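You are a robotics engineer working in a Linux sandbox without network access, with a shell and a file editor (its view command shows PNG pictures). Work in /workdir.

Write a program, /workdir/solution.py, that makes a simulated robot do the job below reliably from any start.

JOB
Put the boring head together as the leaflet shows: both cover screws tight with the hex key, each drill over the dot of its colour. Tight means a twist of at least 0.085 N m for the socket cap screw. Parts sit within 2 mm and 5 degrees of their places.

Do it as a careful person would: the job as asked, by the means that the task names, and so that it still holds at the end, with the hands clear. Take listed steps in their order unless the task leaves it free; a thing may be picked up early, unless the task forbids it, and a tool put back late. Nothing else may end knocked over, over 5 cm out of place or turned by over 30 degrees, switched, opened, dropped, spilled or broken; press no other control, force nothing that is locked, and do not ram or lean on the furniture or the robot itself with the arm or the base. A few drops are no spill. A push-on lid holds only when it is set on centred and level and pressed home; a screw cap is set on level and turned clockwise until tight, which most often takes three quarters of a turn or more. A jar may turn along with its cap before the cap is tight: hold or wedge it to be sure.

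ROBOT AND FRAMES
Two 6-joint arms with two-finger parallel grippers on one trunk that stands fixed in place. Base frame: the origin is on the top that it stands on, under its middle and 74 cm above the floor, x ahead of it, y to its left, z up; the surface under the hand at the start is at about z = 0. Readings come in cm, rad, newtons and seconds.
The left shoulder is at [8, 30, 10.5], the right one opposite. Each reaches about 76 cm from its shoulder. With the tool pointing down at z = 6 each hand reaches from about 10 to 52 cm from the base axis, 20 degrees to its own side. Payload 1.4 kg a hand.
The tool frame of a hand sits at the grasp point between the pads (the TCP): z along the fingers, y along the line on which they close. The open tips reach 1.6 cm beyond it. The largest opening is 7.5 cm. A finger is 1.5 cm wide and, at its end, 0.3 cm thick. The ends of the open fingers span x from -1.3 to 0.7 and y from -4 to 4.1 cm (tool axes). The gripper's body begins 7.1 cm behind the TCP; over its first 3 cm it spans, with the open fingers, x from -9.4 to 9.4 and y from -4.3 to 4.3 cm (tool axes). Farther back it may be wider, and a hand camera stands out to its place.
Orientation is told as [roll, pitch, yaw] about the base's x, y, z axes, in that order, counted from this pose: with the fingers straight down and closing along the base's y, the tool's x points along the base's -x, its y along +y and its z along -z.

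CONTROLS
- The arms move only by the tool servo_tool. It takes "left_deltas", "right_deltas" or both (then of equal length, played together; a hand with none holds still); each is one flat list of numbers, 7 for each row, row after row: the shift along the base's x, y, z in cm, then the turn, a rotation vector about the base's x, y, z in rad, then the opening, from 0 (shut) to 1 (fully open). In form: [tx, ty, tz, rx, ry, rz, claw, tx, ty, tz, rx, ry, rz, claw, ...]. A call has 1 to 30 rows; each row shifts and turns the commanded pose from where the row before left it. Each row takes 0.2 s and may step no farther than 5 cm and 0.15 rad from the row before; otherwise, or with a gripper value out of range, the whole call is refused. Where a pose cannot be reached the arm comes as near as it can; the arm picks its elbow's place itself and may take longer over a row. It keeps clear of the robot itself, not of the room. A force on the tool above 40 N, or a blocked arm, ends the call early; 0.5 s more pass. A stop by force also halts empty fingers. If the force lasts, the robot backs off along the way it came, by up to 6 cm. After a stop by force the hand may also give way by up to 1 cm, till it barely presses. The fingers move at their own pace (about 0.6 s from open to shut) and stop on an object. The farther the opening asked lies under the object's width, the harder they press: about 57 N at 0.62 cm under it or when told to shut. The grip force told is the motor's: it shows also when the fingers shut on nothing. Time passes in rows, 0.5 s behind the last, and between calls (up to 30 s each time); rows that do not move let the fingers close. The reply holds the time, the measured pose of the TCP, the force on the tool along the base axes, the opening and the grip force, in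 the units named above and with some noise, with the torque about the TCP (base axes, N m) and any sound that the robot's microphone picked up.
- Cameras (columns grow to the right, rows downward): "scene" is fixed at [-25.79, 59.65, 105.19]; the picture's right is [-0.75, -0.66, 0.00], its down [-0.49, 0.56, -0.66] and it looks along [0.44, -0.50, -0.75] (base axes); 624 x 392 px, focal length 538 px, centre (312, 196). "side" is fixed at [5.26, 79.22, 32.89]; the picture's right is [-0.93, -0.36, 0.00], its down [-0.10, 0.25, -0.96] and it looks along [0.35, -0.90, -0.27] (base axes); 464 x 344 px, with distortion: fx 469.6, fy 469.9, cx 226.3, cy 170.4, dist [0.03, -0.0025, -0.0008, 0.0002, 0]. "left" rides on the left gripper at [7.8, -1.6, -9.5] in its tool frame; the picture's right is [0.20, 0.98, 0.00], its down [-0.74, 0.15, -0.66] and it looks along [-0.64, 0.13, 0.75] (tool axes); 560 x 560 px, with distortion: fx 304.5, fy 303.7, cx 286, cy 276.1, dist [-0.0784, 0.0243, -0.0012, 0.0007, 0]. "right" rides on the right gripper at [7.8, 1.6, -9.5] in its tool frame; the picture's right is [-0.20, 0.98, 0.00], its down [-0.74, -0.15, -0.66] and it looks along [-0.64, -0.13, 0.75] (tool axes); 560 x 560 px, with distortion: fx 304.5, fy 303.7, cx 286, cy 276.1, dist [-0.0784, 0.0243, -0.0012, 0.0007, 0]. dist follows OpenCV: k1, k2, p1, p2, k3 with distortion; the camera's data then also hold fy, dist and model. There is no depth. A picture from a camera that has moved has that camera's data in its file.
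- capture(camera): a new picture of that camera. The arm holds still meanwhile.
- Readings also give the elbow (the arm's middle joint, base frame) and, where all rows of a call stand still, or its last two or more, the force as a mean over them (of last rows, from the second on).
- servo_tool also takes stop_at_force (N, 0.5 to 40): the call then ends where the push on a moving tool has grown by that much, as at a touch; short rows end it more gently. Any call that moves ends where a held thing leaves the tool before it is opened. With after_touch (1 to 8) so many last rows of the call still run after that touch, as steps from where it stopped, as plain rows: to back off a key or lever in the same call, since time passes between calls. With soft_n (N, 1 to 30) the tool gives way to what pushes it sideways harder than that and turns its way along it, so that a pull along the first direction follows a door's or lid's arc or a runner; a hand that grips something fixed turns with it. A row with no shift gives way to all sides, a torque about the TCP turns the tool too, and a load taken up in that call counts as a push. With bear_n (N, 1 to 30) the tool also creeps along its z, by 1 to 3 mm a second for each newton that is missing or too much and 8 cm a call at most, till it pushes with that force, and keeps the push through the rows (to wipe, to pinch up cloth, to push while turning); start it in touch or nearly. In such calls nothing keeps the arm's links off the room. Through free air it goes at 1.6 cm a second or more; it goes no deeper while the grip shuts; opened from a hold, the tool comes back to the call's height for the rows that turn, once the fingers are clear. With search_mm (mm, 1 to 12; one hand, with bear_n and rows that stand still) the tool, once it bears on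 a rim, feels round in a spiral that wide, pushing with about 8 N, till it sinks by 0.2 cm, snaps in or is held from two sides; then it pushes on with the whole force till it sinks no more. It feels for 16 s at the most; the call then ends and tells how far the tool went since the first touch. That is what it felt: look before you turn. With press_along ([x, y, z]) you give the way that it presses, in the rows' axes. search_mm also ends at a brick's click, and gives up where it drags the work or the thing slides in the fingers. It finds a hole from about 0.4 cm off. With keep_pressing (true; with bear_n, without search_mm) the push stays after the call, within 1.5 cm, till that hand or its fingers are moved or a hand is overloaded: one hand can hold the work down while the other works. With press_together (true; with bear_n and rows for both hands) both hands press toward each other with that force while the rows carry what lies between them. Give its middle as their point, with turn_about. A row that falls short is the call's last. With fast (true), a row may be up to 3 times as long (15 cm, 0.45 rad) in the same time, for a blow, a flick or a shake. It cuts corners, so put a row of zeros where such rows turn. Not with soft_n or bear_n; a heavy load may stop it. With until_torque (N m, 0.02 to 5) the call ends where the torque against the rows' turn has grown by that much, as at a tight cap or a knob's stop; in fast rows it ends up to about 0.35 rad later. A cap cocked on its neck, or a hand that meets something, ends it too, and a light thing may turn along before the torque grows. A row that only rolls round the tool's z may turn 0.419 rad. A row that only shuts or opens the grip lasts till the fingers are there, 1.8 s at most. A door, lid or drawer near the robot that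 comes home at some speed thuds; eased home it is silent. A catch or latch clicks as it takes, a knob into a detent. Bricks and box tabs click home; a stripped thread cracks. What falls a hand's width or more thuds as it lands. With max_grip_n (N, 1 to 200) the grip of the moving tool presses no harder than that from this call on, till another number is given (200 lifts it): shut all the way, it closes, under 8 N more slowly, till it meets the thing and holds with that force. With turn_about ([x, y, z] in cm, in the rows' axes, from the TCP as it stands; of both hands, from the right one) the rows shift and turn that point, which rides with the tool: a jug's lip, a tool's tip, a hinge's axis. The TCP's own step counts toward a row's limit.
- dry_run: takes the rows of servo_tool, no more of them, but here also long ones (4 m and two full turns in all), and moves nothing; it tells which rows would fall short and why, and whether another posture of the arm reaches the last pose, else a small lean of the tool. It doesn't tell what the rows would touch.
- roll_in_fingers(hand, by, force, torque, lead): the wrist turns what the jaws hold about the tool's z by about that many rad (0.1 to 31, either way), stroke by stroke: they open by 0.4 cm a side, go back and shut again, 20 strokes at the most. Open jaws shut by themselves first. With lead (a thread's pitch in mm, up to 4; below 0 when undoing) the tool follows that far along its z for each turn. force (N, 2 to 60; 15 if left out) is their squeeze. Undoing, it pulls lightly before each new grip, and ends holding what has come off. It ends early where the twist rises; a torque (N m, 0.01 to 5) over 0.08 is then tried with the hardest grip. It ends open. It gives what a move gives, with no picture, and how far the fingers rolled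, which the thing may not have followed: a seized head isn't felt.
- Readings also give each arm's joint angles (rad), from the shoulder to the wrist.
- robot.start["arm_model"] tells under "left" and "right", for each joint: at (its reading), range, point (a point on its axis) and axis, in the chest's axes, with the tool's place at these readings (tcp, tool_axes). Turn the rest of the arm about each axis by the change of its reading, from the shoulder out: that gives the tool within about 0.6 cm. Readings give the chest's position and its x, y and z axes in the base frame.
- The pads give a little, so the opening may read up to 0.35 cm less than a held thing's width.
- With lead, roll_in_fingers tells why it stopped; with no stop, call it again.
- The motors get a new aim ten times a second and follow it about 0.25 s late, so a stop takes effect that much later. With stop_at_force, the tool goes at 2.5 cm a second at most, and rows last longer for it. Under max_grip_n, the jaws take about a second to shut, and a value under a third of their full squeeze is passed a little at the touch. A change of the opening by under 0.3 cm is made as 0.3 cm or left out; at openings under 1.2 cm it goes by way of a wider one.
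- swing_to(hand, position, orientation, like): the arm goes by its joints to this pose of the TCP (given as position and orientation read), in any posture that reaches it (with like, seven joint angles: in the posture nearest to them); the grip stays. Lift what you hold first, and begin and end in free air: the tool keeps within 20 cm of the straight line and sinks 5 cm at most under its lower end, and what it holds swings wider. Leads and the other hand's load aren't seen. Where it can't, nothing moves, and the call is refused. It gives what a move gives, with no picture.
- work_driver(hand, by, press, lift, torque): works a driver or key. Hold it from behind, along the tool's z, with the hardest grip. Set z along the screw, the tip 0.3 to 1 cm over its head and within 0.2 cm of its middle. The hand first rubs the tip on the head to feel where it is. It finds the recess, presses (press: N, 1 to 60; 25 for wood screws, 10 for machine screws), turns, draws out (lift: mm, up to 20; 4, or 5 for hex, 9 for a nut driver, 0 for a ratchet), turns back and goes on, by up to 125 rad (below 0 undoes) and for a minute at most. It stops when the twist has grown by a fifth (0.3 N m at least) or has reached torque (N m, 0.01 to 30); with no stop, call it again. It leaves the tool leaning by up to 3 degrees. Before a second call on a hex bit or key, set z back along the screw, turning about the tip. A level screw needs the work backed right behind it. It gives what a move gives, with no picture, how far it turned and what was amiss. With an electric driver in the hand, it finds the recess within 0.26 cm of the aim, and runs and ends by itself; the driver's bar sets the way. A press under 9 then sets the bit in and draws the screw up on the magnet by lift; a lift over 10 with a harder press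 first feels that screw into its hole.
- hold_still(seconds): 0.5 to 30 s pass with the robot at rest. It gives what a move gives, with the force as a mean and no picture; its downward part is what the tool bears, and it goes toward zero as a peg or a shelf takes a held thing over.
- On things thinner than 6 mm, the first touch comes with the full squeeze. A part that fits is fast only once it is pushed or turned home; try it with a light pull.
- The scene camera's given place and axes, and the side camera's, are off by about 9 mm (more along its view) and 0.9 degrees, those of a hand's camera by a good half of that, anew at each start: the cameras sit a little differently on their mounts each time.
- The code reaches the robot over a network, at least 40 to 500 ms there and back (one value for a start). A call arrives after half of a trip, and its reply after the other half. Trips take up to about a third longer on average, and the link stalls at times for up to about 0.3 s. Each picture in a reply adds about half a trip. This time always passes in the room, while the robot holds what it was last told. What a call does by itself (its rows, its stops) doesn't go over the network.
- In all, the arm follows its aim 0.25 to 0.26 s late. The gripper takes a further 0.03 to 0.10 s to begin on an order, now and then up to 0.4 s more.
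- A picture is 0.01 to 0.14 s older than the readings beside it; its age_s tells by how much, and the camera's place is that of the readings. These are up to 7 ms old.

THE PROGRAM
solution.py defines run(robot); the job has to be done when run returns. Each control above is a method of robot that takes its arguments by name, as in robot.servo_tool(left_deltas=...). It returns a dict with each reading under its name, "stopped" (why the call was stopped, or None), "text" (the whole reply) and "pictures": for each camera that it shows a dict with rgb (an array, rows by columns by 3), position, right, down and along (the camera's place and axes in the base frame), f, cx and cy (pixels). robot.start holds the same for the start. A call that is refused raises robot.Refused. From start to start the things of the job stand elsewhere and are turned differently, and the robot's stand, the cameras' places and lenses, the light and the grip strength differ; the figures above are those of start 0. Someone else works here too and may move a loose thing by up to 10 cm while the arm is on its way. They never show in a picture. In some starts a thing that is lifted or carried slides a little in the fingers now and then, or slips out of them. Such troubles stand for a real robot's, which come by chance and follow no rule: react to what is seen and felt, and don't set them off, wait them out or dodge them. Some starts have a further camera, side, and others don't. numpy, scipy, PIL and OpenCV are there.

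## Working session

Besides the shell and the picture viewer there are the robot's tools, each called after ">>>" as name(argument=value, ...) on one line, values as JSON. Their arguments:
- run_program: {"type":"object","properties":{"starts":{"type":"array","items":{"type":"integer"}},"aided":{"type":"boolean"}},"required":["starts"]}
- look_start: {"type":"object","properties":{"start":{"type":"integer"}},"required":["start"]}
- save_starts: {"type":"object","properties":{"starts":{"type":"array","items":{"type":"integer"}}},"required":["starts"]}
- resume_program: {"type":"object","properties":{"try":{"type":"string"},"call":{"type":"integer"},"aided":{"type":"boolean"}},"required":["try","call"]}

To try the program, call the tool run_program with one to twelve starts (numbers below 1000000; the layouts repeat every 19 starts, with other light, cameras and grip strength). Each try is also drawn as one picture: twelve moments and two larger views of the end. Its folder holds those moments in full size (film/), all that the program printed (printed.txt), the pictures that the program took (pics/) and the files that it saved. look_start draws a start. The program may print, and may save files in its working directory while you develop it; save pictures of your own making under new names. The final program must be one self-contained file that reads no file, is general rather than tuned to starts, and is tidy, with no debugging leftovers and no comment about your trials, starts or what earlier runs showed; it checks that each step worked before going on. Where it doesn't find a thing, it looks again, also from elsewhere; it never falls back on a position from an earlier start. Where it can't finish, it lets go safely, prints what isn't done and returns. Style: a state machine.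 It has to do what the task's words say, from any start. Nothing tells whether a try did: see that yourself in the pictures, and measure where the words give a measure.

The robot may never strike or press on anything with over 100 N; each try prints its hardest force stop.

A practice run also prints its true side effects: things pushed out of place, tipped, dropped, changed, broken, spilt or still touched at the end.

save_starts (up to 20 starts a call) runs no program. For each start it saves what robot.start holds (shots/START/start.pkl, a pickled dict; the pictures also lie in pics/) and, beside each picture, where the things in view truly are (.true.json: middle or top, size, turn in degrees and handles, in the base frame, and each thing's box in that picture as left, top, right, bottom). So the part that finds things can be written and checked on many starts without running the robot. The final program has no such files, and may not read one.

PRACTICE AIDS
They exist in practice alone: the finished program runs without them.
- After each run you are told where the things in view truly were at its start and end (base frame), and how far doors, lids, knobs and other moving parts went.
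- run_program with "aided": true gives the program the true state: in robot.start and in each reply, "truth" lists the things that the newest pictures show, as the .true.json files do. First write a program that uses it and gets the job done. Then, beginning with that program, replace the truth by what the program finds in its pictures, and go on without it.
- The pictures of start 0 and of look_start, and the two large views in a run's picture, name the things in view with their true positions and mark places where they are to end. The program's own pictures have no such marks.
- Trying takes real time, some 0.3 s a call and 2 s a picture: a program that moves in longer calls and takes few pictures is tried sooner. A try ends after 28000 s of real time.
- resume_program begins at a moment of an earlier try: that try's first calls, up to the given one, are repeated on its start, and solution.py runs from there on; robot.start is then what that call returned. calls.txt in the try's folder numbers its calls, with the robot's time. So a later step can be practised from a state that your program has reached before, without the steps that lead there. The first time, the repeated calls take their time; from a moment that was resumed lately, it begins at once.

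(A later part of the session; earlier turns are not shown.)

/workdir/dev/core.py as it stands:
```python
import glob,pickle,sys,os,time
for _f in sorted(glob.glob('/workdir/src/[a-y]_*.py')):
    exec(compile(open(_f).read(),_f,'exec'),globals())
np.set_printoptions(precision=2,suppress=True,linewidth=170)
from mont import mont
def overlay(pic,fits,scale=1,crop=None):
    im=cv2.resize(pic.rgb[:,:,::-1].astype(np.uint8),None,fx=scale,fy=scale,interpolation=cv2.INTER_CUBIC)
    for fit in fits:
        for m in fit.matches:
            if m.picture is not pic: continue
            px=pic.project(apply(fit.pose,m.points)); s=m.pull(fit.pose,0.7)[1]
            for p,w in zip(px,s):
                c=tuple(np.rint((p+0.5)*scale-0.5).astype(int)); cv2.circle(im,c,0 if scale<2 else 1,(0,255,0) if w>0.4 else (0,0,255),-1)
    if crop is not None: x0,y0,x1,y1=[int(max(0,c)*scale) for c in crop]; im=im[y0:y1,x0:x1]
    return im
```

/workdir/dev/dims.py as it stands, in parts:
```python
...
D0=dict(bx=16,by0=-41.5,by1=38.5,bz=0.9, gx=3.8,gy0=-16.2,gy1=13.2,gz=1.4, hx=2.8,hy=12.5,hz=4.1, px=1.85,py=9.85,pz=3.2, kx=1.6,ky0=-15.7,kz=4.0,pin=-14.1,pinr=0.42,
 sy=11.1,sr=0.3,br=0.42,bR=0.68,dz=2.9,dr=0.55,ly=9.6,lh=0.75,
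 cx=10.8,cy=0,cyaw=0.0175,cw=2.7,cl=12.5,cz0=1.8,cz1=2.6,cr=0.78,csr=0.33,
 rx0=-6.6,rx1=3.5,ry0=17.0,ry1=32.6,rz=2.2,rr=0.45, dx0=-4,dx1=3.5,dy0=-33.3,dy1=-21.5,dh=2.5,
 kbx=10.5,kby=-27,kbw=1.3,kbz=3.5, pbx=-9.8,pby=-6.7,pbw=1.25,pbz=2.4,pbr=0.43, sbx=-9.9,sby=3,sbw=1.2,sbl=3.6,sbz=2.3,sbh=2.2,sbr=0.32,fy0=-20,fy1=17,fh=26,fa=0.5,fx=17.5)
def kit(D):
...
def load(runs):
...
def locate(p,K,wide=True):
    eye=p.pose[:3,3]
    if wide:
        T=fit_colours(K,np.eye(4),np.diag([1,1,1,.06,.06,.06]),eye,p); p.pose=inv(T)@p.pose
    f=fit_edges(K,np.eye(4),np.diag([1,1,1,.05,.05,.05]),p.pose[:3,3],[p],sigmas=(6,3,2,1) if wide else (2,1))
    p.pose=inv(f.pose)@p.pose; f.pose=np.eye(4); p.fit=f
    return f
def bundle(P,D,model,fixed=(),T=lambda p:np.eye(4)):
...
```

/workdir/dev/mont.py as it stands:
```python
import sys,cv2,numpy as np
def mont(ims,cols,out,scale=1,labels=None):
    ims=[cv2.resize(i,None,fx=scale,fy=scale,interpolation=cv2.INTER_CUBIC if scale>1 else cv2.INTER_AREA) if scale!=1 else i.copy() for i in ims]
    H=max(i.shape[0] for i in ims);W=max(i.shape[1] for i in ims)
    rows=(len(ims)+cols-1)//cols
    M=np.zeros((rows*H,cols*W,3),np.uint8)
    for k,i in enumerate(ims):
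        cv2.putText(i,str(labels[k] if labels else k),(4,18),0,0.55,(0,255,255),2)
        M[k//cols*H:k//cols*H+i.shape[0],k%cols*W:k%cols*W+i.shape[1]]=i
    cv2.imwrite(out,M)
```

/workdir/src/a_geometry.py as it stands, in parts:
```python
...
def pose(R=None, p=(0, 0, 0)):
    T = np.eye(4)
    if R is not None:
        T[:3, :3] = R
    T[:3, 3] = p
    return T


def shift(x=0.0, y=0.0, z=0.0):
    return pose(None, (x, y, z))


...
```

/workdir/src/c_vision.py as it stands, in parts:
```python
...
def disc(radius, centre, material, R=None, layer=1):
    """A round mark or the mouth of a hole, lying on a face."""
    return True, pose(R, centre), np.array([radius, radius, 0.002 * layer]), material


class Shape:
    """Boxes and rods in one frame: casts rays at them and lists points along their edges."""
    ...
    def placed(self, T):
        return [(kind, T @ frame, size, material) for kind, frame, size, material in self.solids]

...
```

View /workdir/start0/pics/000_scene.png

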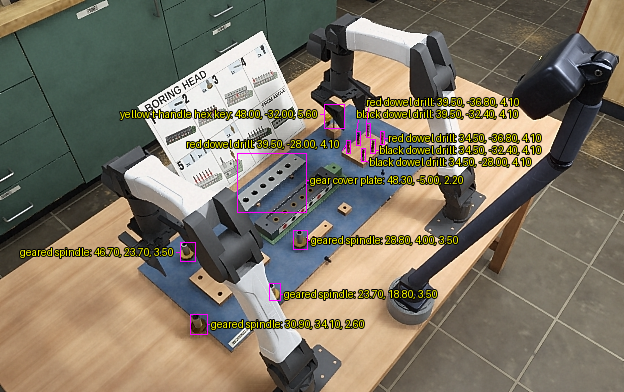

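```bash
cd /workdir; cat solution.py; cat dev/ba0.py; cat dev/fing.py; cat v/all.txt | head -80
```

```text
import sys, time, pickle
sys.path.insert(0,'/workdir/dev')
from kin import *
def run(robot):
    log=[]; t0=time.time()
    L,Rr=Arm(robot,'left',log),Arm(robot,'right',log)
    def look(a,T,cam=None):
        if margin(ik(a.h,T))<0.01: print('skip',T[:3,3]); return
        a.joint(T); r=a.r
        c=robot.capture(camera=cam or a.h)
        log.append(dict(kind='pic',h=a.h,cam=cam or a.h,cmd=a.cmd,r={k:v for k,v in r.items() if k!='pictures'},pic=c['pictures'][cam or a.h]))
    look(L,tool([36,48,12],0.6))
    look(L,tool([35,52,7],0.6))
    look(L,tool([36,50,9],1.8,0.2))
    look(L,tool([33,52,9],0,0.35))
    look(L,tool([36,33,13],0,0.3))
    look(L,tool([36,16,13],-0.4,0.35))
    for c in (0.6,0.3,0.0):
        L.claw=c; look(L,L.cmd)
    L.claw=1
    look(Rr,tool([38,-12,14],0.3,0.35))
    for c in (0.6,0.3,0.0):
        Rr.claw=c; look(Rr,Rr.cmd)
    Rr.claw=1
    L.joint(tool([26,16,14],0))
    look(Rr,tool([26,-14,16],1.4,0.75))
    look(L,tool([26,10,12],0),'right')
    look(L,tool([26,10,12],-1.4),'right')
    look(L,tool([26,10,12],-2.5),'right')
    look(L,tool([26,10,12],0.9),'right')
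    pickle.dump(log,open('log.pkl','wb'))
import pickle
from kin import *
from scipy.optimize import least_squares
np.set_printoptions(precision=2,suppress=True,linewidth=150)
log=[e for e in pickle.load(open('../runs/005_start3/log.pkl','rb')) if e['kind']=='pic']
O={0:"b1 289 165 b2 236 159 b3 182 154 b4 127 149 b5 72 144 b6 17 139 sL 343 178 d1 295 113 d2 237 106 d3 177 100 d4 116 94 d5 55 88 bnl 380 132 bfl 353 221 pnl 327 144 pfl 317 203 gnl 383 101 rnr 467 61 rfr 399 218 r1 483 104 r4 432 202 r5 509 211 cnl 332 260 cfl 321 302 cnr 20 238 cfr 45 282 c1 273 279 c2 236 276 c5 123 268 c6 85 266 csR 48 264",
7:"b1 406 182 b2 358 186 b3 311 190 b4 267 193 b5 224 197 b6 184 201 sL 459 189 d1 413 144 d2 358 148 d3 306 154 d4 256 159 d5 210 164 d6 166 170 gnl 502 108 gnr 67 158 pin 108 218 pb 124 51 sb2 276 19 sb1 379 4 bnl 498 151 bfl 462 213",
13:"b1 281 204 b2 240 200 b3 198 196 b4 155 192 b5 113 187 b6 70 184 sL 323 216 sR 20 187 d1 286 168 d2 241 163 d3 196 158 d4 149 153 d5 103 149 d6 57 144 r1 432 161 r2 506 173 r4 398 231 r5 461 238 r6 519 245 rnr 419 129 rfr 374 241 rfl 552 261 sb2 179 33 sb1 259 44 sbfr 156 58 sbfl 281 72 pb 37 13 bnl 349 185 bfl 335 246 gnl 355 157",
17:"b6 394 202 b5 449 206 b4 503 209 sR 338 208 pin 279 205 d6 405 149 d5 466 152 d4 526 157 gnr 251 117 gfr 254 236 bnr 315 153 bfr 311 250 pnr 368 175 pfr 361 238 knr 252 176 kfr 254 231 dnl 138 105 dfl 165 236 cnr 302 299 cfr 299 344 csR 318 324 c6 357 325 key 118 323",
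15:"dnr 174 123 dnl 363 66 dfl 378 192 dfr 221 233 pin 514 118 gnr 461 45 gfr 457 173 cnr 507 224 cfr 499 281 csR 521 254 key 322 298 knr 483 94 kfr 470 152",
3:"b6 277 248 b5 283 205 b4 288 150 b3 295 81 sR 274 293 pin 271 322 pb 117 217 pbnl 90 199 pbfl 137 200 pbfr 143 234 pbnr 98 235 sb2 79 76 sbnr 61 105 sbfr 113 107 c6 425 248 c5 443 209 c4 464 162 c3 491 104 c2 527 28 knr 251 333 kfr 291 333 pnr 246 275 pfr 303 276",
4:"b1 234 60 b2 266 117 b3 293 166 b4 315 206 b5 334 240 b6 350 270 pb 235 301 sb1 132 189 sb2 177 237 c6 482 202 c5 475 165 c4 467 121 c3 458 68 csR 486 233 cnr 457 258 cfr 521 229 key 493 343 pnl 177 42",
8:"sb2 347 158 sb1 434 110 pb 246 219 pbnl 250 193 pbfl 274 222 pbfr 243 239 pbnr 219 210 sbnr 322 148 sbfr 347 183 sbfl 466 116 d6 287 293 d5 323 277 d4 362 259 d3 406 240 d2 454 218 d1 507 196 b6 304 314 b5 339 300 b3 418 267 b2 464 249 b1 512 229 gnr 206 308 pin 248 349"}
obs=[]
for i,s in O.items():
    w=s.split()
    for k in range(0,len(w),3): obs.append((i,w[k],float(w[k+1]),float(w[k+2])))
names=sorted({o[1] for o in obs}); idx=sorted(O)
def camT(p): return pose(np.array([p['right'],p['down'],p['along']]).T,p['position']-np.array([32.5,5,0]))
def proj(p,T,P):
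    c=(P-T[:3,3])@T[:3,:3]; x,y=c[0]/c[2],c[1]/c[2]; k1,k2,p1,p2,k3=p['dist']; r=x*x+y*y; s=1+k1*r+k2*r*r
    return np.array([p['f']*(x*s+2*p1*x*y+p2*(r+2*x*x))+p['cx'],p['fy']*(y*s+p1*(r+2*y*y)+2*p2*x*y)+p['cy']])
X0={}
for i,n,u,v in obs:
    p=log[i]['pic'];T=camT(p); d=T[:3,:3]@[(u-p['cx'])/p['f'],(v-p['cy'])/p['f'],1]; X0[n]=T[:3,3]+d*(2.8-T[2,3])/d[2]
def unp(x):
    Ts={i:pose(rot(x[6*k:6*k+3])@camT(log[i]['pic'])[:3,:3],camT(log[i]['pic'])[:3,3]+x[6*k+3:6*k+6]) for k,i in enumerate(idx)}
    return Ts,dict(zip(names,x[6*len(idx):].reshape(-1,3)))
def f(x):
    Ts,X=unp(x); r=[proj(log[i]['pic'],Ts[i],X[n])-[u,v] for i,n,u,v in obs]
    r+=[20*(X['b%d'%(k+1)][:2]-[0,8-3.2*k]) for k in range(6)]+[[20*(X['b%d'%k][2]-X['b1'][2]) for k in range(2,7)]]
    r+=[[20*(X[n][2]-2.6) for n in names if n[0]=='c'],[20*(X[n][2]-4.1) for n in 'sL sR bnl bfl bnr bfr'.split()]]
    r+=[x[:6*len(idx)]*0.1,0.02*(x[6*len(idx):]-x0[6*len(idx):])]
    return np.concatenate(r)
x0=np.r_[np.zeros(6*len(idx)),np.array([X0[n] for n in names]).ravel()]
s=least_squares(f,x0,loss='soft_l1',max_nfev=60); Ts,X=unp(s.x)
print(np.abs(s.fun[:2*len(obs)]).mean())
print('; '.join(f'{n} {X[n]}' for n in names))
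for k,i in enumerate(idx): print(i,log[i]['h'],np.degrees(s.x[6*k:6*k+3]),s.x[6*k+3:6*k+6])
from core import *
import kin
G=[]
def mk(d,r,h):
    p=Picture(d).classify(); p.M=inv(kin.read_pose(r,h))@p.told_pose; p.pose=p.M; p.w=r[h+'_gripper_width']; return p
for i in range(19):
    s=pickle.load(open(f'../shots/{i}/start.pkl','rb'))
    for h in ('left','right'):
        ps=[mk(s['pictures'][h],s,h)]
        if i in (10,13,15):
            for e in pickle.load(open(f'../runs/006_start{i}/log.pkl','rb')):
                if e['kind']=='pic' and e['cam']==h==e['h'] and 2<e['r'][h+'_gripper_width']<7 and (e['r'][h+'_gripper_width']>4): ps.append(mk(e['pic'],e['r'],h))
        for p in ps: p.pose=ps[0].M; p.h=h
        G.append(ps)
print([(g[0].h,g[0].M[:3,3]) for g in G[:6]])
C=np.array(FINGER_OUTLINE,float); F=np.diag([.4,.4,.4,.007,.007,.007])
Ts=[np.eye(4) for g in G]
def refit(wide):
    sup=[]
    for k,g in enumerate(G):
        f=fit_edges(FingerOutline(g[0].w,C),Ts[k] if not wide else np.eye(4),F,g[0].M[:3,3],g[:1],sigmas=(16,8,4,2,1) if wide else (2,1)); Ts[k]=f.pose; g[0].fit=f; sup.append(f.support)
    return np.array(sup)
print(refit(True))
for it in range(24):
    n=C.size; H=np.eye(n)/0.3**2; gr=-(C-np.array(FINGER_OUTLINE)).ravel()/0.3**2
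    for a in (2*3+1,3*3+1,3*3+2,4*3+2): H[a,a]+=1e6
    back=[]
    for k,g in enumerate(G):
        piv=g[0].M[:3,3]; x=np.r_[apply(Ts[k],piv)-piv,rotvec(Ts[k][:3,:3])]
        A=np.linalg.inv(F@F); b=-A@x; B=np.zeros((6,n))
        for p in g:
            m=EdgeMatches(p,FingerOutline(p.w,C),Ts[k],[],12); gaps,w=m.pull(Ts[k],max(1.2,5-it*0.4)); J=m.jacobian(Ts[k],piv+x[:3])
            Jd=np.array([((FingerOutline(p.w,C+1e-3*e.reshape(-1,3)).points-m.points)*J[:,:3]).sum(1)/1e-3 for e in np.eye(n)]).T
            A+=J.T@(J*w[:,None]); b+=J.T@(gaps*w); B+=J.T@(Jd*w[:,None]); H+=Jd.T@(Jd*w[:,None]); gr+=Jd.T@(gaps*w)
        Ai=np.linalg.inv(A); H-=B.T@Ai@B; gr-=B.T@Ai@b; back.append((Ai,b,B,piv+x[:3]))
    d=np.linalg.solve(H,gr); C=C+d.reshape(-1,3)
    for k,(Ai,b,B,piv) in enumerate(back): Ts[k]=twisted(Ts[k],Ai@(b-B@d),piv)
    if it==10: refit(True)
print(C.round(2).tolist()); print(refit(True))
X=np.array([np.r_[apply(T,g[0].M[:3,3])-g[0].M[:3,3],np.degrees(rotvec(T[:3,:3]))] for T,g in zip(Ts,G)]); print(X.mean(0),X.std(0),X[::2].mean(0),X[1::2].mean(0))
print(np.sqrt(np.diag(G[0][0].fit.covariance)))
mont([overlay(g[0],[g[0].fit],2,(150,220,500,400)) for g in G[:8]],2,'../v/a.png')
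START 0
   black dowel drill [34.5, -32.4, 4.1] [1.0, 1.0, 5.7] -90.0 0 [1.2, 6.9] {}
   black dowel drill [34.5, -28.0, 4.1] [1.0, 1.0, 5.7] -90.0 0 [1.2, 6.9] {}
   black dowel drill [39.5, -32.4, 4.1] [1.0, 1.0, 5.7] -90.0 0 [1.2, 6.9] {}
   brass index pin [51.3, -33.5, 3.4] [1.4, 1.4, 4.9] 82.0 0 [0.9, 5.8] {}
   gear cover plate [48.3, -5.0, 2.2] [25.0, 5.4, 0.8] -89.0 0 [1.8, 2.6] {}
   geared spindle [23.7, 18.8, 3.5] [3.2, 3.2, 5.2] -110.0 0 [0.9, 6.1] {}
   geared spindle [28.8, 4.0, 3.5] [3.2, 3.2, 5.2] -7.0 0 [0.9, 6.1] {}
   geared spindle [30.9, 34.1, 2.6] [3.2, 3.2, 5.2] 104.0 0 [0.0, 5.2] {}
   geared spindle [46.7, 23.7, 3.5] [3.2, 3.2, 5.2] -168.0 0 [0.9, 6.1] {}
   geared spindle [47.9, 18.1, 3.5] [3.2, 3.2, 5.2] -51.0 0 [0.9, 6.1] {}
   geared spindle [51.9, 11.1, 3.5] [3.2, 3.2, 5.2] -155.0 0 [0.9, 6.1] {}
   red dowel drill [34.5, -36.8, 4.1] [1.0, 1.0, 5.7] -90.0 0 [1.2, 6.9] {}
   red dowel drill [39.5, -36.8, 4.1] [1.0, 1.0, 5.7] -90.0 0 [1.2, 6.9] {}
   red dowel drill [39.5, -28.0, 4.1] [1.0, 1.0, 5.7] -90.0 0 [1.2, 6.9] {}
   socket cap screw [21.0, 2.7, 0.9] [1.0, 1.0, 2.0] -176.0 39 [-0.3, 2.1] {}
   yellow t-handle hex key [48.0, -32.0, 5.6] [7.2, 1.6, 9.0] -90.0 0 [1.1, 10.1] {}
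START 1
   black dowel drill [34.5, -22.4, 4.1] [1.0, 1.0, 5.7] -90.0 0 [1.2, 6.9] {}
   black dowel drill [34.5, -18.0, 4.1] [1.0, 1.0, 5.7] -90.0 0 [1.2, 6.9] {}
   black dowel drill [39.5, -22.4, 4.1] [1.0, 1.0, 5.7] -90.0 0 [1.2, 6.9] {}
   brass index pin [51.0, -18.6, 3.4] [1.4, 1.4, 4.9] -84.0 0 [0.9, 5.8] {}
   gear cover plate [48.3, 5.0, 2.2] [25.0, 5.4, 0.8] -89.0 0 [1.8, 2.6] {}
   geared spindle [21.7, 1.5, 3.5] [3.2, 3.2, 5.2] 57.0 0 [0.9, 6.1] {}
   geared spindle [25.4, 25.1, 3.5] [3.2, 3.2, 5.2] -30.0 0 [0.9, 6.1] {}
   geared spindle [41.2, 40.4, 3.5] [3.2, 3.2, 5.2] -74.0 0 [0.9, 6.1] {}
   geared spindle [43.6, 32.2, 3.5] [3.2, 3.2, 5.2] 45.0 0 [0.9, 6.1] {}
   geared spindle [49.0, 34.8, 3.5] [3.2, 3.2, 5.2] -94.0 0 [0.9, 6.1] {}
   geared spindle [49.2, 26.2, 3.5] [3.2, 3.2, 5.2] 23.0 0 [0.9, 6.1] {}
   red dowel drill [34.5, -26.8, 4.1] [1.0, 1.0, 5.7] -90.0 0 [1.2, 6.9] {}
   red dowel drill [39.5, -26.8, 4.1] [1.0, 1.0, 5.7] -90.0 0 [1.2, 6.9] {}
   red dowel drill [39.5, -18.0, 4.1] [1.0, 1.0, 5.7] -90.0 0 [1.2, 6.9] {}
   socket cap screw [24.1, 33.0, 1.3] [1.0, 1.0, 2.0] 137.0 80 [0.5, 2.1] {}
   socket cap screw [32.9, -12.8, 1.3] [1.0, 1.0, 2.0] 125.0 80 [0.5, 2.1] {}
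START 2
   black dowel drill [34.5, -22.4, 4.1] [1.0, 1.0, 5.7] -90.0 0 [1.2, 6.9] {}
   black dowel drill [34.5, -18.0, 4.1] [1.0, 1.0, 5.7] -90.0 0 [1.2, 6.9] {}
   black dowel drill [39.5, -22.4, 4.1] [1.0, 1.0, 5.7] -90.0 0 [1.2, 6.9] {}
   brass index pin [26.4, 20.4, 3.4] [1.4, 1.4, 4.9] -5.0 0 [0.9, 5.8] {}
   gear cover plate [48.3, 5.0, 2.2] [25.0, 5.4, 0.8] -89.0 0 [1.8, 2.6] {}
   geared spindle [22.1, 2.7, 3.5] [3.2, 3.2, 5.2] -29.0 0 [0.9, 6.1] {}
   geared spindle [26.3, 16.2, 3.5] [3.2, 3.2, 5.2] -18.0 0 [0.9, 6.1] {}
   geared spindle [38.9, 41.6, 3.5] [3.2, 3.2, 5.2] 27.0 0 [0.9, 6.1] {}
   geared spindle [45.8, 36.6, 3.5] [3.2, 3.2, 5.2] -171.0 0 [0.9, 6.1] {}
   geared spindle [46.4, 20.8, 3.5] [3.2, 3.2, 5.2] 102.0 0 [0.9, 6.1] {}
   geared spindle [52.2, 29.6, 3.5] [3.2, 3.2, 5.2] 167.0 0 [0.9, 6.1] {}
   red dowel drill [34.5, -26.8, 4.1] [1.0, 1.0, 5.7] -90.0 0 [1.2, 6.9] {}
   red dowel drill [39.5, -26.8, 4.1] [1.0, 1.0, 5.7] -90.0 0 [1.2, 6.9] {}
   red dowel drill [39.5, -18.0, 4.1] [1.0, 1.0, 5.7] -90.0 0 [1.2, 6.9] {}
   socket cap screw [24.2, 29.3, 1.3] [1.0, 1.0, 2.0] 88.0 80 [0.5, 2.1] {}
   socket cap screw [49.3, -16.3, 1.3] [1.0, 1.0, 2.0] -6.0 80 [0.5, 2.1] {}
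START 3
   black dowel drill [29.5, -22.4, 4.1] [1.0, 1.0, 5.7] -90.0 0 [1.2, 6.9] {}
   black dowel drill [29.5, -18.0, 4.1] [1.0, 1.0, 5.7] -90.0 0 [1.2, 6.9] {}
   black dowel drill [34.5, -22.4, 4.1] [1.0, 1.0, 5.7] -90.0 0 [1.2, 6.9] {}
   brass index pin [17.6, 13.8, 3.4] [1.4, 1.4, 4.9] 12.0 0 [0.9, 5.8] {}
   gear cover plate [43.3, 5.0, 2.2] [25.0, 5.4, 0.8] -89.0 0 [1.8, 2.6] {}
   geared spindle [16.6, 32.3, 3.5] [3.2, 3.2, 5.2] 171.0 0 [0.9, 6.1] {}
   geared spindle [18.2, 21.3, 3.5] [3.2, 3.2, 5.2] 65.0 0 [0.9, 6.1] {}
   geared spindle [21.6, 14.2, 3.5] [3.2, 3.2, 5.2] 78.0 0 [0.9, 6.1] {}
   geared spindle [39.9, 29.7, 3.5] [3.2, 3.2, 5.2] -78.0 0 [0.9, 6.1] {}
   geared spindle [40.6, 22.2, 3.5] [3.2, 3.2, 5.2] -77.0 0 [0.9, 6.1] {}
   geared spindle [44.8, 36.0, 3.5] [3.2, 3.2, 5.2] -28.0 0 [0.9, 6.1] {}
   red dowel drill [29.5, -26.8, 4.1] [1.0, 1.0, 5.7] -90.0 0 [1.2, 6.9] {}
   red dowel drill [34.5, -26.8, 4.1] [1.0, 1.0, 5.7] -90.0 0 [1.2, 6.9] {}
   red dowel drill [34.5, -18.0, 4.1] [1.0, 1.0, 5.7] -90.0 0 [1.2, 6.9] {}
   socket cap screw [18.6, 1.0, 1.3] [1.0, 1.0, 2.0] -141.0 80 [0.5, 2.1] {}
   socket cap screw [19.7, 3.8, 1.3] [1.0, 1.0, 2.0] 54.0 80 [0.5, 2.1] {}
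START 4
   black dowel drill [29.5, -37.4, 4.1] [1.0, 1.0, 5.7] -90.0 0 [1.2, 6.9] {}
   black dowel drill [29.5, -33.0, 4.1] [1.0, 1.0, 5.7] -90.0 0 [1.2, 6.9] {}
   black dowel drill [34.5, -37.4, 4.1] [1.0, 1.0, 5.7] -90.0 0 [1.2, 6.9] {}
   brass index pin [30.5, -29.2, 3.4] [1.4, 1.4, 4.9] -68.0 0 [0.9, 5.8] {}
   gear cover plate [43.3, -10.0, 2.2] [25.0, 5.4, 0.8] -89.0 0 [1.8, 2.6] {}
   geared spindle [17.5, -8.0, 3.5] [3.2, 3.2, 5.2] -64.0 0 [0.9, 6.1] {}
   geared spindle [17.5, 3.9, 3.5] [3.2, 3.2, 5.2] -92.0 0 [0.9, 6.1] {}
   geared spindle [26.2, 24.8, 3.5] [3.2, 3.2, 5.2] -92.0 0 [0.9, 6.1] {}
   geared spindle [38.8, 6.1, 3.5] [3.2, 3.2, 5.2] -88.0 0 [0.9, 6.1] {}
   geared spindle [44.8, 20.7, 3.5] [3.2, 3.2, 5.2] -167.0 0 [0.9, 6.1] {}
   geared spindle [46.0, 6.4, 3.5] [3.2, 3.2, 5.2] 138.0 0 [0.9, 6.1] {}
```

```bash
cd /workdir; sed -i 's/^FINGER_OUTLINE = .*/FINGER_OUTLINE = ((-3.7, 0.13, -1.96), (-1.75, 0, 0.2), (-0.48, 0, 1.58), (0.53, 0.01, 1.6), (0.61, 0.26, 1.6), (0.61, 0.75, -1.13), (0.61, 1.6, -3.18))/' src/c_vision.py
cd dev; cat > show.py <<'E'
from core import *
run=sys.argv[1]; idx=[int(a) for a in sys.argv[2].split(',')] if len(sys.argv)>2 and sys.argv[2]!='all' else None
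L=[e for e in pickle.load(open(f'../runs/{run}/log.pkl','rb')) if e['kind']=='pic']
idx=idx or range(len(L))
mont([L[i]['pic']['rgb'][:,:,::-1].copy() for i in idx],int(sys.argv[3]),'../v/a.png',float(sys.argv[4]),list(idx))
E
python show.py 005_start3 all 6 0.5; sed -n 80,330p ../v/all.txt | grep -E "START|screw|pin \[" 
```

```text
   socket cap screw [23.9, 13.5, 1.3] [1.0, 1.0, 2.0] 133.0 80 [0.5, 2.1] {}
   socket cap screw [25.7, -4.0, 1.3] [1.0, 1.0, 2.0] -70.0 80 [0.5, 2.1] {}
START 5
   brass index pin [31.4, -17.6, 3.4] [1.4, 1.4, 4.9] -171.0 0 [0.9, 5.8] {}
   socket cap screw [27.4, -1.7, 1.3] [1.0, 1.0, 2.0] -145.0 80 [0.5, 2.1] {}
   socket cap screw [34.8, -19.0, 1.3] [1.0, 1.0, 2.0] -131.0 80 [0.5, 2.1] {}
START 6
   brass index pin [29.3, -25.4, 3.4] [1.4, 1.4, 4.9] 166.0 0 [0.9, 5.8] {}
   socket cap screw [30.2, -6.6, 1.3] [1.0, 1.0, 2.0] -178.0 80 [0.5, 2.1] {}
   socket cap screw [36.3, -15.1, 1.3] [1.0, 1.0, 2.0] -163.0 80 [0.5, 2.1] {}
START 7
   brass index pin [37.8, -34.7, 3.4] [1.4, 1.4, 4.9] 130.0 0 [0.9, 5.8] {}
   socket cap screw [42.5, -26.4, 1.3] [1.0, 1.0, 2.0] -51.0 80 [0.5, 2.1] {}
START 8
   brass index pin [29.4, 15.1, 3.4] [1.4, 1.4, 4.9] -174.0 0 [0.9, 5.8] {}
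START 9
   brass index pin [23.9, -20.4, 3.4] [1.4, 1.4, 4.9] -129.0 0 [0.9, 5.8] {}
   socket cap screw [28.0, 24.4, 1.3] [1.0, 1.0, 2.0] -74.0 80 [0.5, 2.1] {}
   socket cap screw [30.5, 8.4, 1.3] [1.0, 1.0, 2.0] 32.0 80 [0.5, 2.1] {}
START 10
   brass index pin [19.1, 30.4, 3.4] [1.4, 1.4, 4.9] -75.0 0 [0.9, 5.8] {}
   socket cap screw [25.8, 43.8, 1.3] [1.0, 1.0, 2.0] 114.0 80 [0.5, 2.1] {}
START 11
   brass index pin [26.1, 24.2, 3.4] [1.4, 1.4, 4.9] 95.0 0 [0.9, 5.8] {}
   socket cap screw [23.2, 31.3, 1.3] [1.0, 1.0, 2.0] 155.0 80 [0.5, 2.1] {}
   socket cap screw [31.0, -6.0, 1.3] [1.0, 1.0, 2.0] -141.0 80 [0.5, 2.1] {}
START 12
   brass index pin [44.2, -19.2, 3.4] [1.4, 1.4, 4.9] -141.0 0 [0.9, 5.8] {}
START 13
   brass index pin [46.5, -14.4, 3.4] [1.4, 1.4, 4.9] 127.0 0 [0.9, 5.8] {}
   socket cap screw [19.5, 19.0, 1.3] [1.0, 1.0, 2.0] -82.0 80 [0.5, 2.1] {}
   socket cap screw [44.4, -10.5, 1.3] [1.0, 1.0, 2.0] -37.0 80 [0.5, 2.1] {}
START 14
   brass index pin [26.4, -30.2, 3.4] [1.4, 1.4, 4.9] -66.0 0 [0.9, 5.8] {}
   socket cap screw [24.5, 23.5, 1.3] [1.0, 1.0, 2.0] 177.0 80 [0.5, 2.1] {}
   socket cap screw [30.0, -17.2, 1.3] [1.0, 1.0, 2.0] 148.0 80 [0.5, 2.1] {}
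START 15
   brass index pin [48.0, -6.0, 3.4] [1.4, 1.4, 4.9] 148.0 0 [0.9, 5.8] {}
   socket cap screw [15.0, 7.6, 0.4] [1.0, 1.0, 2.0] 163.0 80 [-0.4, 1.2] {}
   socket cap screw [38.3, -4.5, 1.3] [1.0, 1.0, 2.0] 95.0 80 [0.5, 2.1] {}
START 16
   brass index pin [42.4, -36.2, 3.4] [1.4, 1.4, 4.9] 25.0 0 [0.9, 5.8] {}
   socket cap screw [24.3, -2.7, 1.3] [1.0, 1.0, 2.0] 128.0 80 [0.5, 2.1] {}
   socket cap screw [30.4, -26.4, 1.3] [1.0, 1.0, 2.0] -124.0 80 [0.5, 2.1] {}
START 17
   brass index pin [21.9, -19.2, 3.4] [1.4, 1.4, 4.9] 44.0 0 [0.9, 5.8] {}
START 18
   brass index pin [20.1, 18.7, 3.4] [1.4, 1.4, 4.9] 7.0 0 [0.9, 5.8] {}
```

View /workdir/v/a.png

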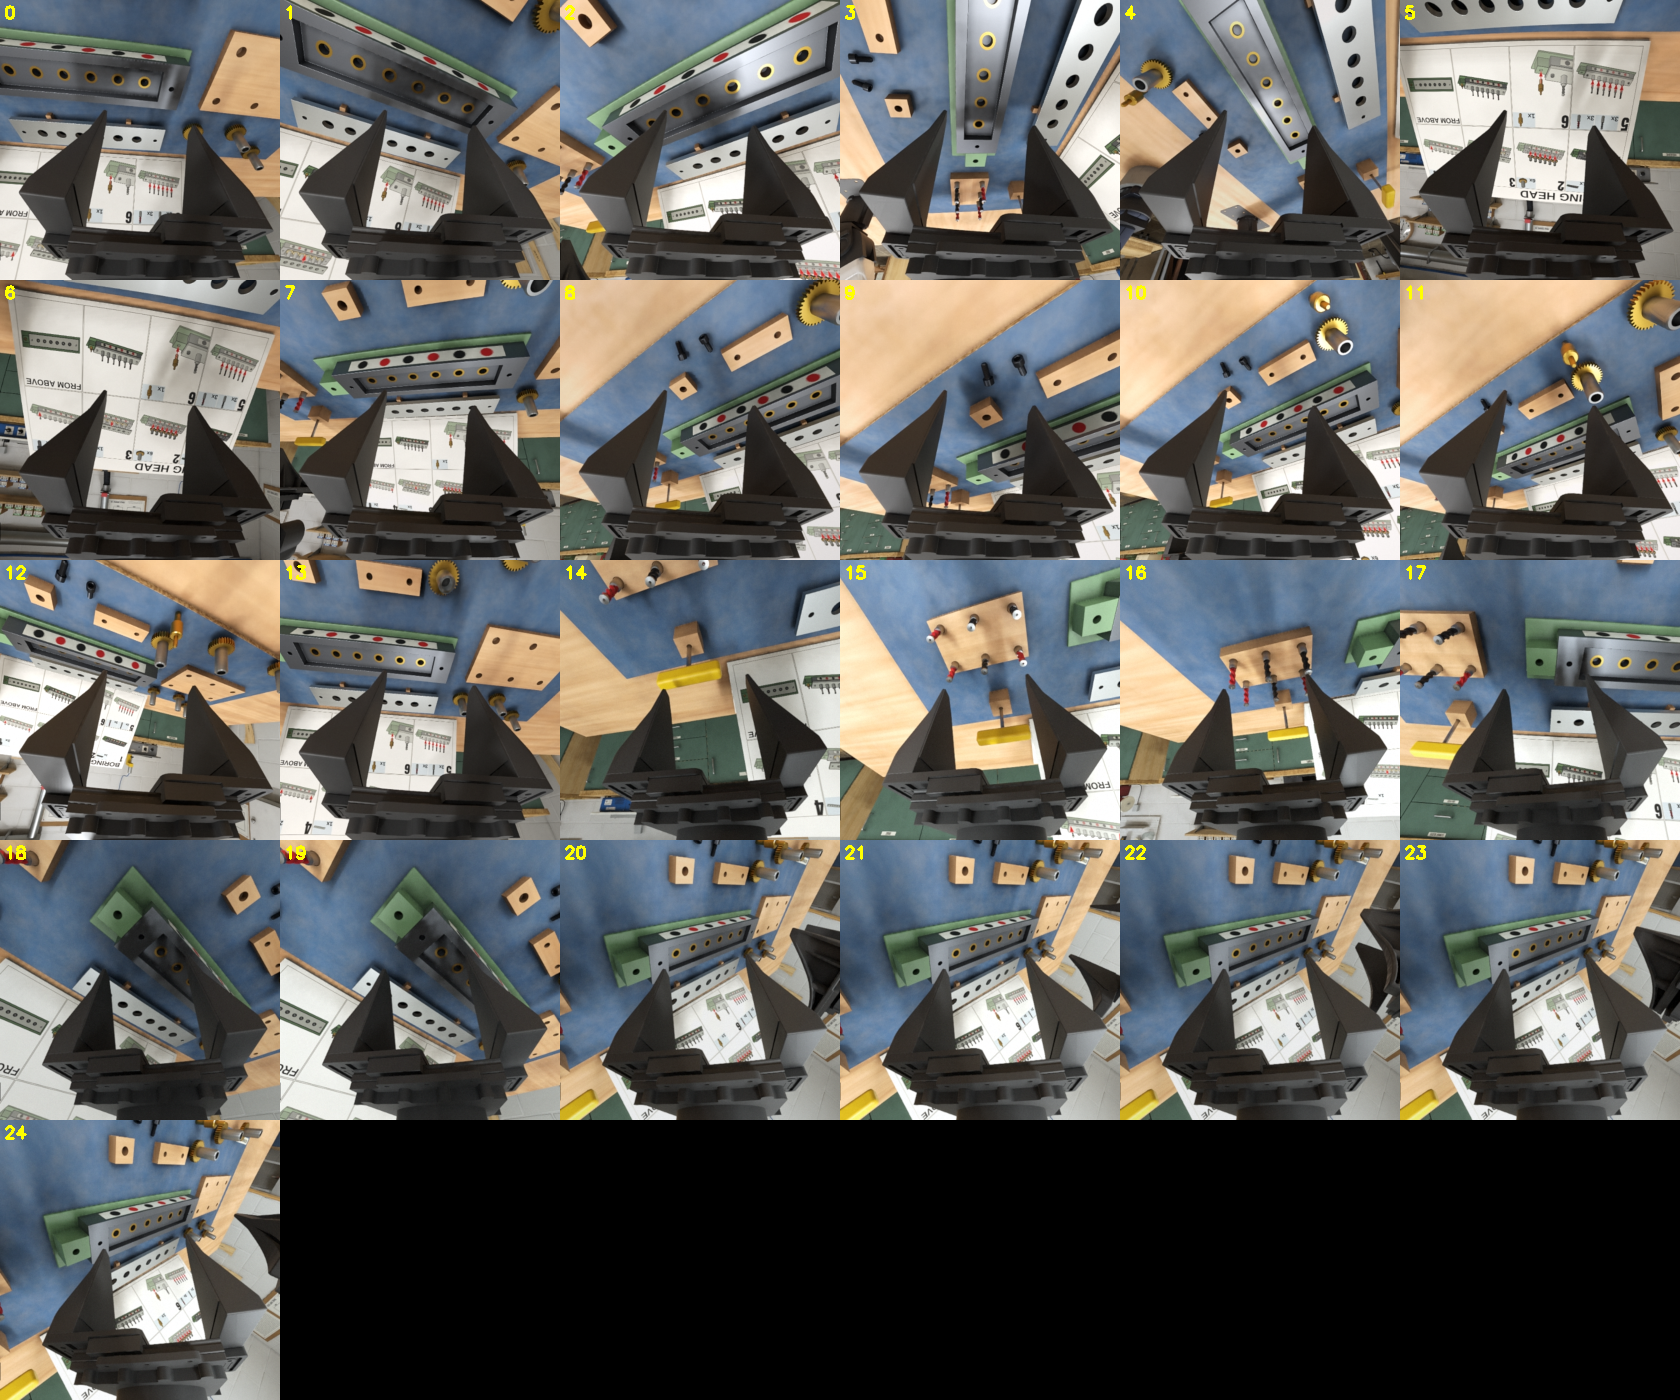

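```bash
cd /workdir/dev; cat > crop.py <<'E'
from core import *
def pics(run): return [e for e in pickle.load(open(f'../runs/{run}/log.pkl','rb')) if e['kind']=='pic']
def cr(L,i,x,y,w=70,s=3):
    im=L[i]['pic']['rgb'][:,:,::-1]; im=cv2.copyMakeBorder(im,w,w,w,w,cv2.BORDER_CONSTANT)
    return cv2.resize(im[y:y+2*w,x:x+2*w],(400,400),interpolation=cv2.INTER_CUBIC)
if __name__=='__main__':
    A=pics('005_start3')
    ims=[cr(A,12,340,170),cr(A,11,360,180),cr(A,10,420,90),cr(A,9,330,175,50),cr(A,16,300,230),cr(A,15,280,150,110),cr(A,14,260,200,80),cr(A,17,90,190,80),cr(A,0,460,290),cr(A,3,50,150,50),cr(A,6,350,140,90),cr(A,6,200,240,90)]
    mont(ims,4,'../v/b.png')
E
python crop.py; python show.py 006_start13 all 6 0.45
```

```text
(no output)
```

View /workdir/v/b.png

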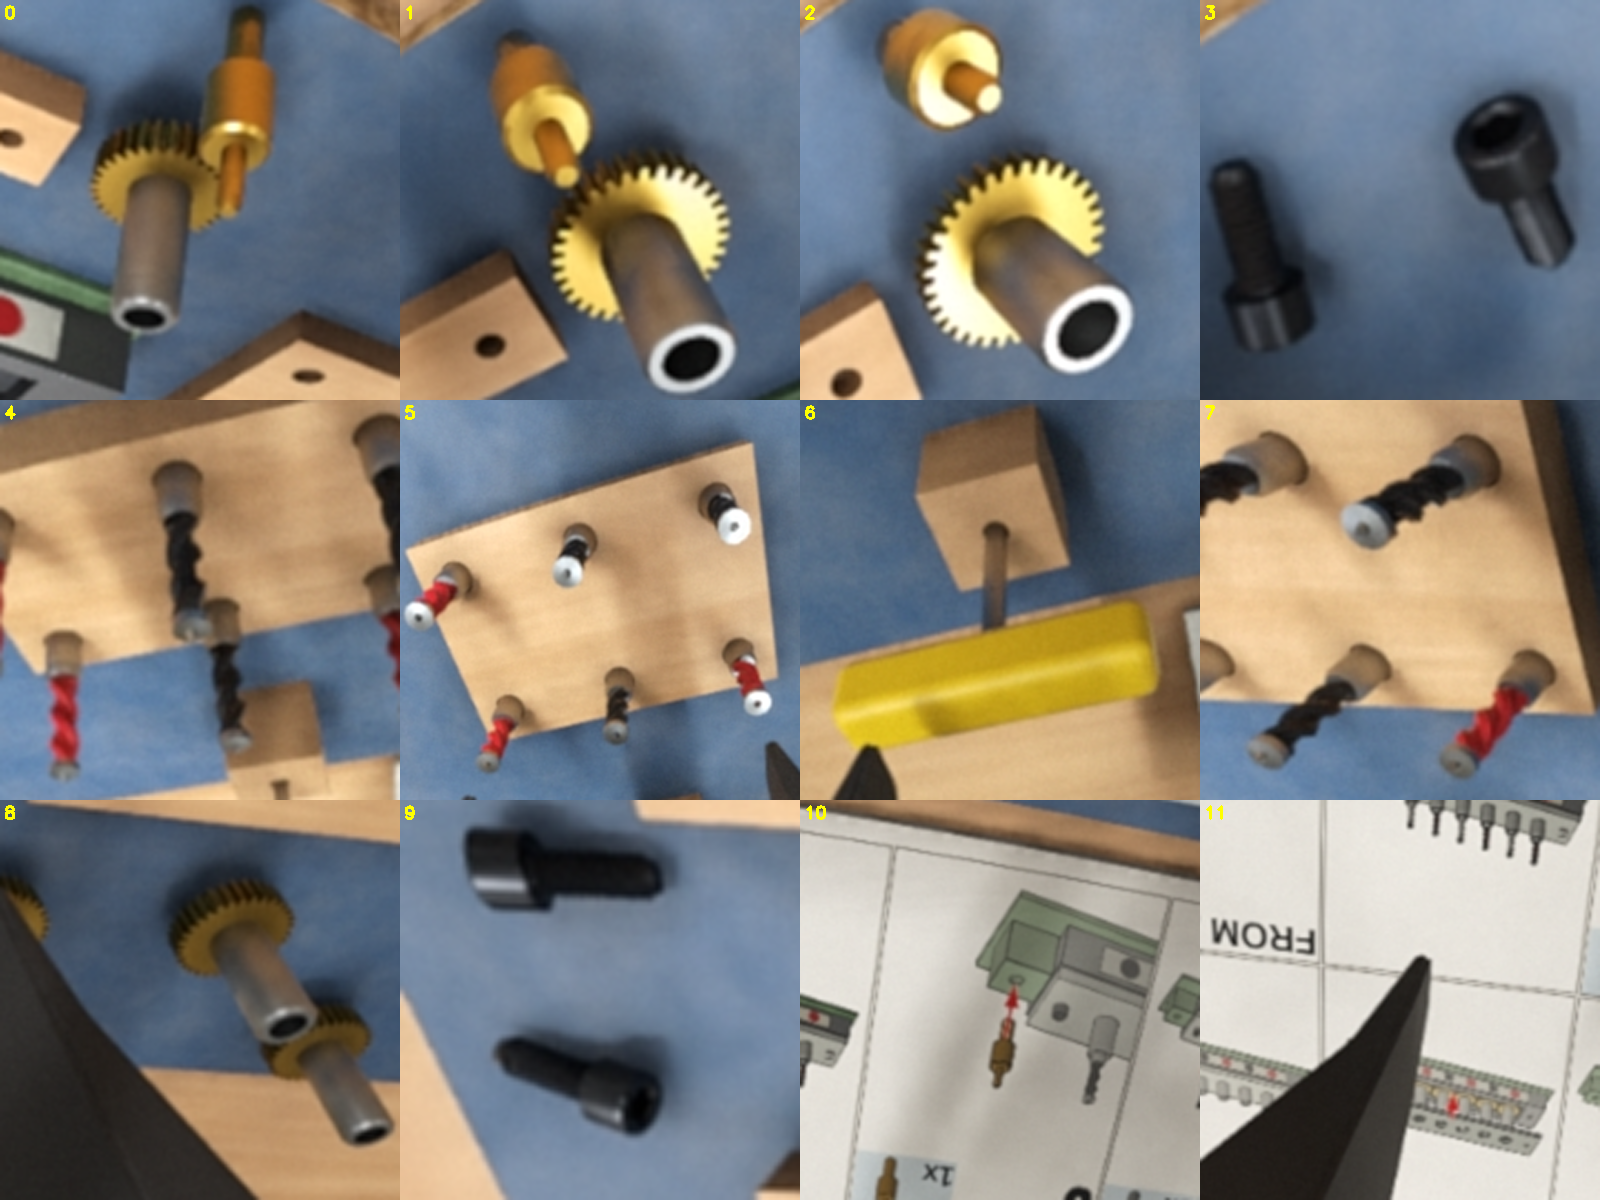

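View /workdir/v/a.png

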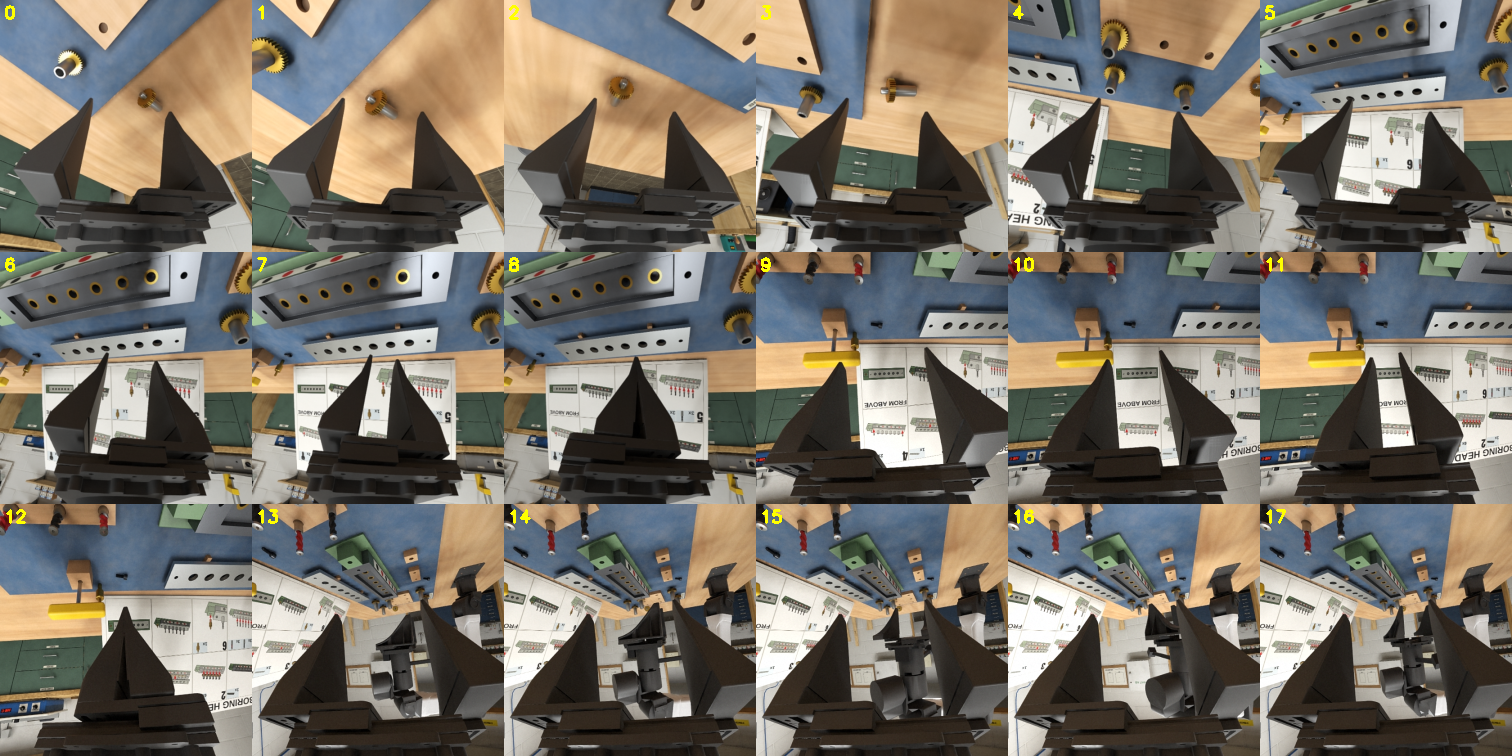

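```bash
cd /workdir/dev; cat > dims2.py <<'E'
from dims import *
import json
DK={**D0,**pickle.load(open('dims.pkl','rb'))[0]}
P0=dict(s_r0=0.47,s_z0=1.1,s_R=1.55,s_z1=1.9,s_r=0.75,s_h=5.2,s_b=0.5,
 p_r0=0.4,p_z0=1.5,p_R=0.7,p_z1=3.4,p_r=0.25,p_h=4.9,
 d_r0=0.5,d_z0=2.5,d_r=0.32,d_z1=5.25,d_R=0.4,d_z2=5.45,
 k_r=0.28,k_z0=7.4,k_w=0.8,k_l=3.6,k_h=9.0,k_x=10.5,k_y=-27,c_r=0.3,c_z=1.4,c_R=0.5,c_h=2.0)
def spindle(d): return Shape([rod(d.s_r0,0,d.s_z0,STEEL),rod(d.s_R,d.s_z0,d.s_z1,BRASS),rod(d.s_r,d.s_z1,d.s_h,STEEL),disc(d.s_b,(0,0,d.s_h),HOLE)])
def pin(d): return Shape([rod(d.p_r0,0,d.p_z0,BRASS),rod(d.p_R,d.p_z0,d.p_z1,BRASS),rod(d.p_r,d.p_z1,d.p_h,BRASS)])
def drill(d,c): return Shape([rod(d.d_r0,0,d.d_z0,STEEL),rod(d.d_r,d.d_z0,d.d_z1,c),rod(d.d_R,d.d_z1,d.d_z2,STEEL)])
def key(d): return Shape([rod(d.k_r,0,d.k_z0,STEEL),box((-d.k_w,d.k_w),(-d.k_l,d.k_l),(d.k_z0,d.k_h),YELLOW)])
def screw(d): return Shape([rod(d.c_r,0,d.c_z,BLACK),rod(d.c_R,d.c_z,d.c_h,BLACK)])
S3=[(16.6,32.3),(18.2,21.3),(21.6,14.2),(39.9,29.7),(40.6,22.2),(44.8,36.0)]
for i,(x,y) in enumerate(S3): P0[f'sx{i}'],P0[f'sy{i}']=x-32.5,y-5
P0['pnx'],P0['pny']=17.6-32.5,8.8
for i,(x,y,a) in enumerate([(18.6,1.0,-141),(19.7,3.8,54)]): P0[f'cx{i}'],P0[f'cy{i}'],P0[f'ca{i}']=x-32.5,y-5,math.radians(a)+float(sys.argv[1])
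def model(D):
    d=type('D',(),D); S=list(kit(DK).solids)
    for i in range(6): S+=spindle(d).placed(shift(D[f'sx{i}'],D[f'sy{i}'],0.9))
    S+=pin(d).placed(shift(d.pnx,d.pny,0.9))
    for x,y,c in ((2,-23,RED),(2,-27.4,BLACK),(2,-31.8,RED),(-3,-23,BLACK),(-3,-27.4,BLACK),(-3,-31.8,RED)): S+=drill(d,c).placed(shift(x,y,1.2))
    S+=key(d).placed(shift(d.k_x,d.k_y,1.1))
    for i in range(2): S+=screw(d).placed(pose(rz(D[f'ca{i}'])@ry(math.radians(80)),(D[f'cx{i}'],D[f'cy{i}'],1.3))@shift(0,0,-1))
    return Shape(S)
P=load([('005_start3',(32.5,5,0))]); P=[p for i,p in enumerate(P) if i not in (5,6,19)]
K=kit(DK)
for p in P: locate(p,K)
D=dict(P0)
for it in range(6):
    D,r=bundle([p for p in P if p.fit.support>0.6],D,model); K=model(D)
    for p in P: locate(p,K,False)
    print(it,round(r,3),np.mean([p.fit.support for p in P]).round(3))
print({k:round(float(v),3) for k,v in D.items()})
def cr(i,x,y,w=70):
    im=overlay(P[i],[P[i].fit],4,(x+30-w,y+30-w,x+30+w,y+30+w)); return cv2.resize(im,(480,480),interpolation=cv2.INTER_AREA)
mont([cr(10,340,170),cr(9,360,180),cr(7,330,175,50),cr(14,300,230),cr(12,260,200,80),cr(15,90,190,80),cr(0,460,290),cr(3,50,150,50)],4,'../v/b.png')
E
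python dims2.py 1.5708
```

```text
0 0.461 0.75
1 0.415 0.753
2 0.401 0.754
3 0.4 0.754
4 0.4 0.754
5 0.4 0.754
{'s_r0': 0.485, 's_z0': 1.079, 's_R': 1.658, 's_z1': 1.832, 's_r': 0.784, 's_h': 5.21, 's_b': 0.486, 'p_r0': 0.373, 'p_z0': 1.834, 'p_R': 0.679, 'p_z1': 3.451, 'p_r': 0.22, 'p_h': 4.909, 'd_r0': 0.491, 'd_z0': 2.554, 'd_r': 0.333, 'd_z1': 5.253, 'd_R': 0.391, 'd_z2': 5.431, 'k_r': 0.257, 'k_z0': 7.441, 'k_w': 0.751, 'k_l': 3.497, 'k_h': 8.859, 'k_x': 10.503, 'k_y': -27.003, 'c_r': 0.284, 'c_z': 1.392, 'c_R': 0.481, 'c_h': 1.925, 'sx0': -15.886, 'sy0': 27.304, 'sx1': -14.299, 'sy1': 16.298, 'sx2': -10.894, 'sy2': 9.205, 'sx3': 7.382, 'sy3': 24.687, 'sx4': 8.078, 'sy4': 17.2, 'sx5': 12.273, 'sy5': 30.967, 'pnx': -14.905, 'pny': 8.804, 'cx0': -13.857, 'cy0': -4.078, 'ca0': -0.754, 'cx1': -12.832, 'cy1': -1.137, 'ca1': 2.59}
```

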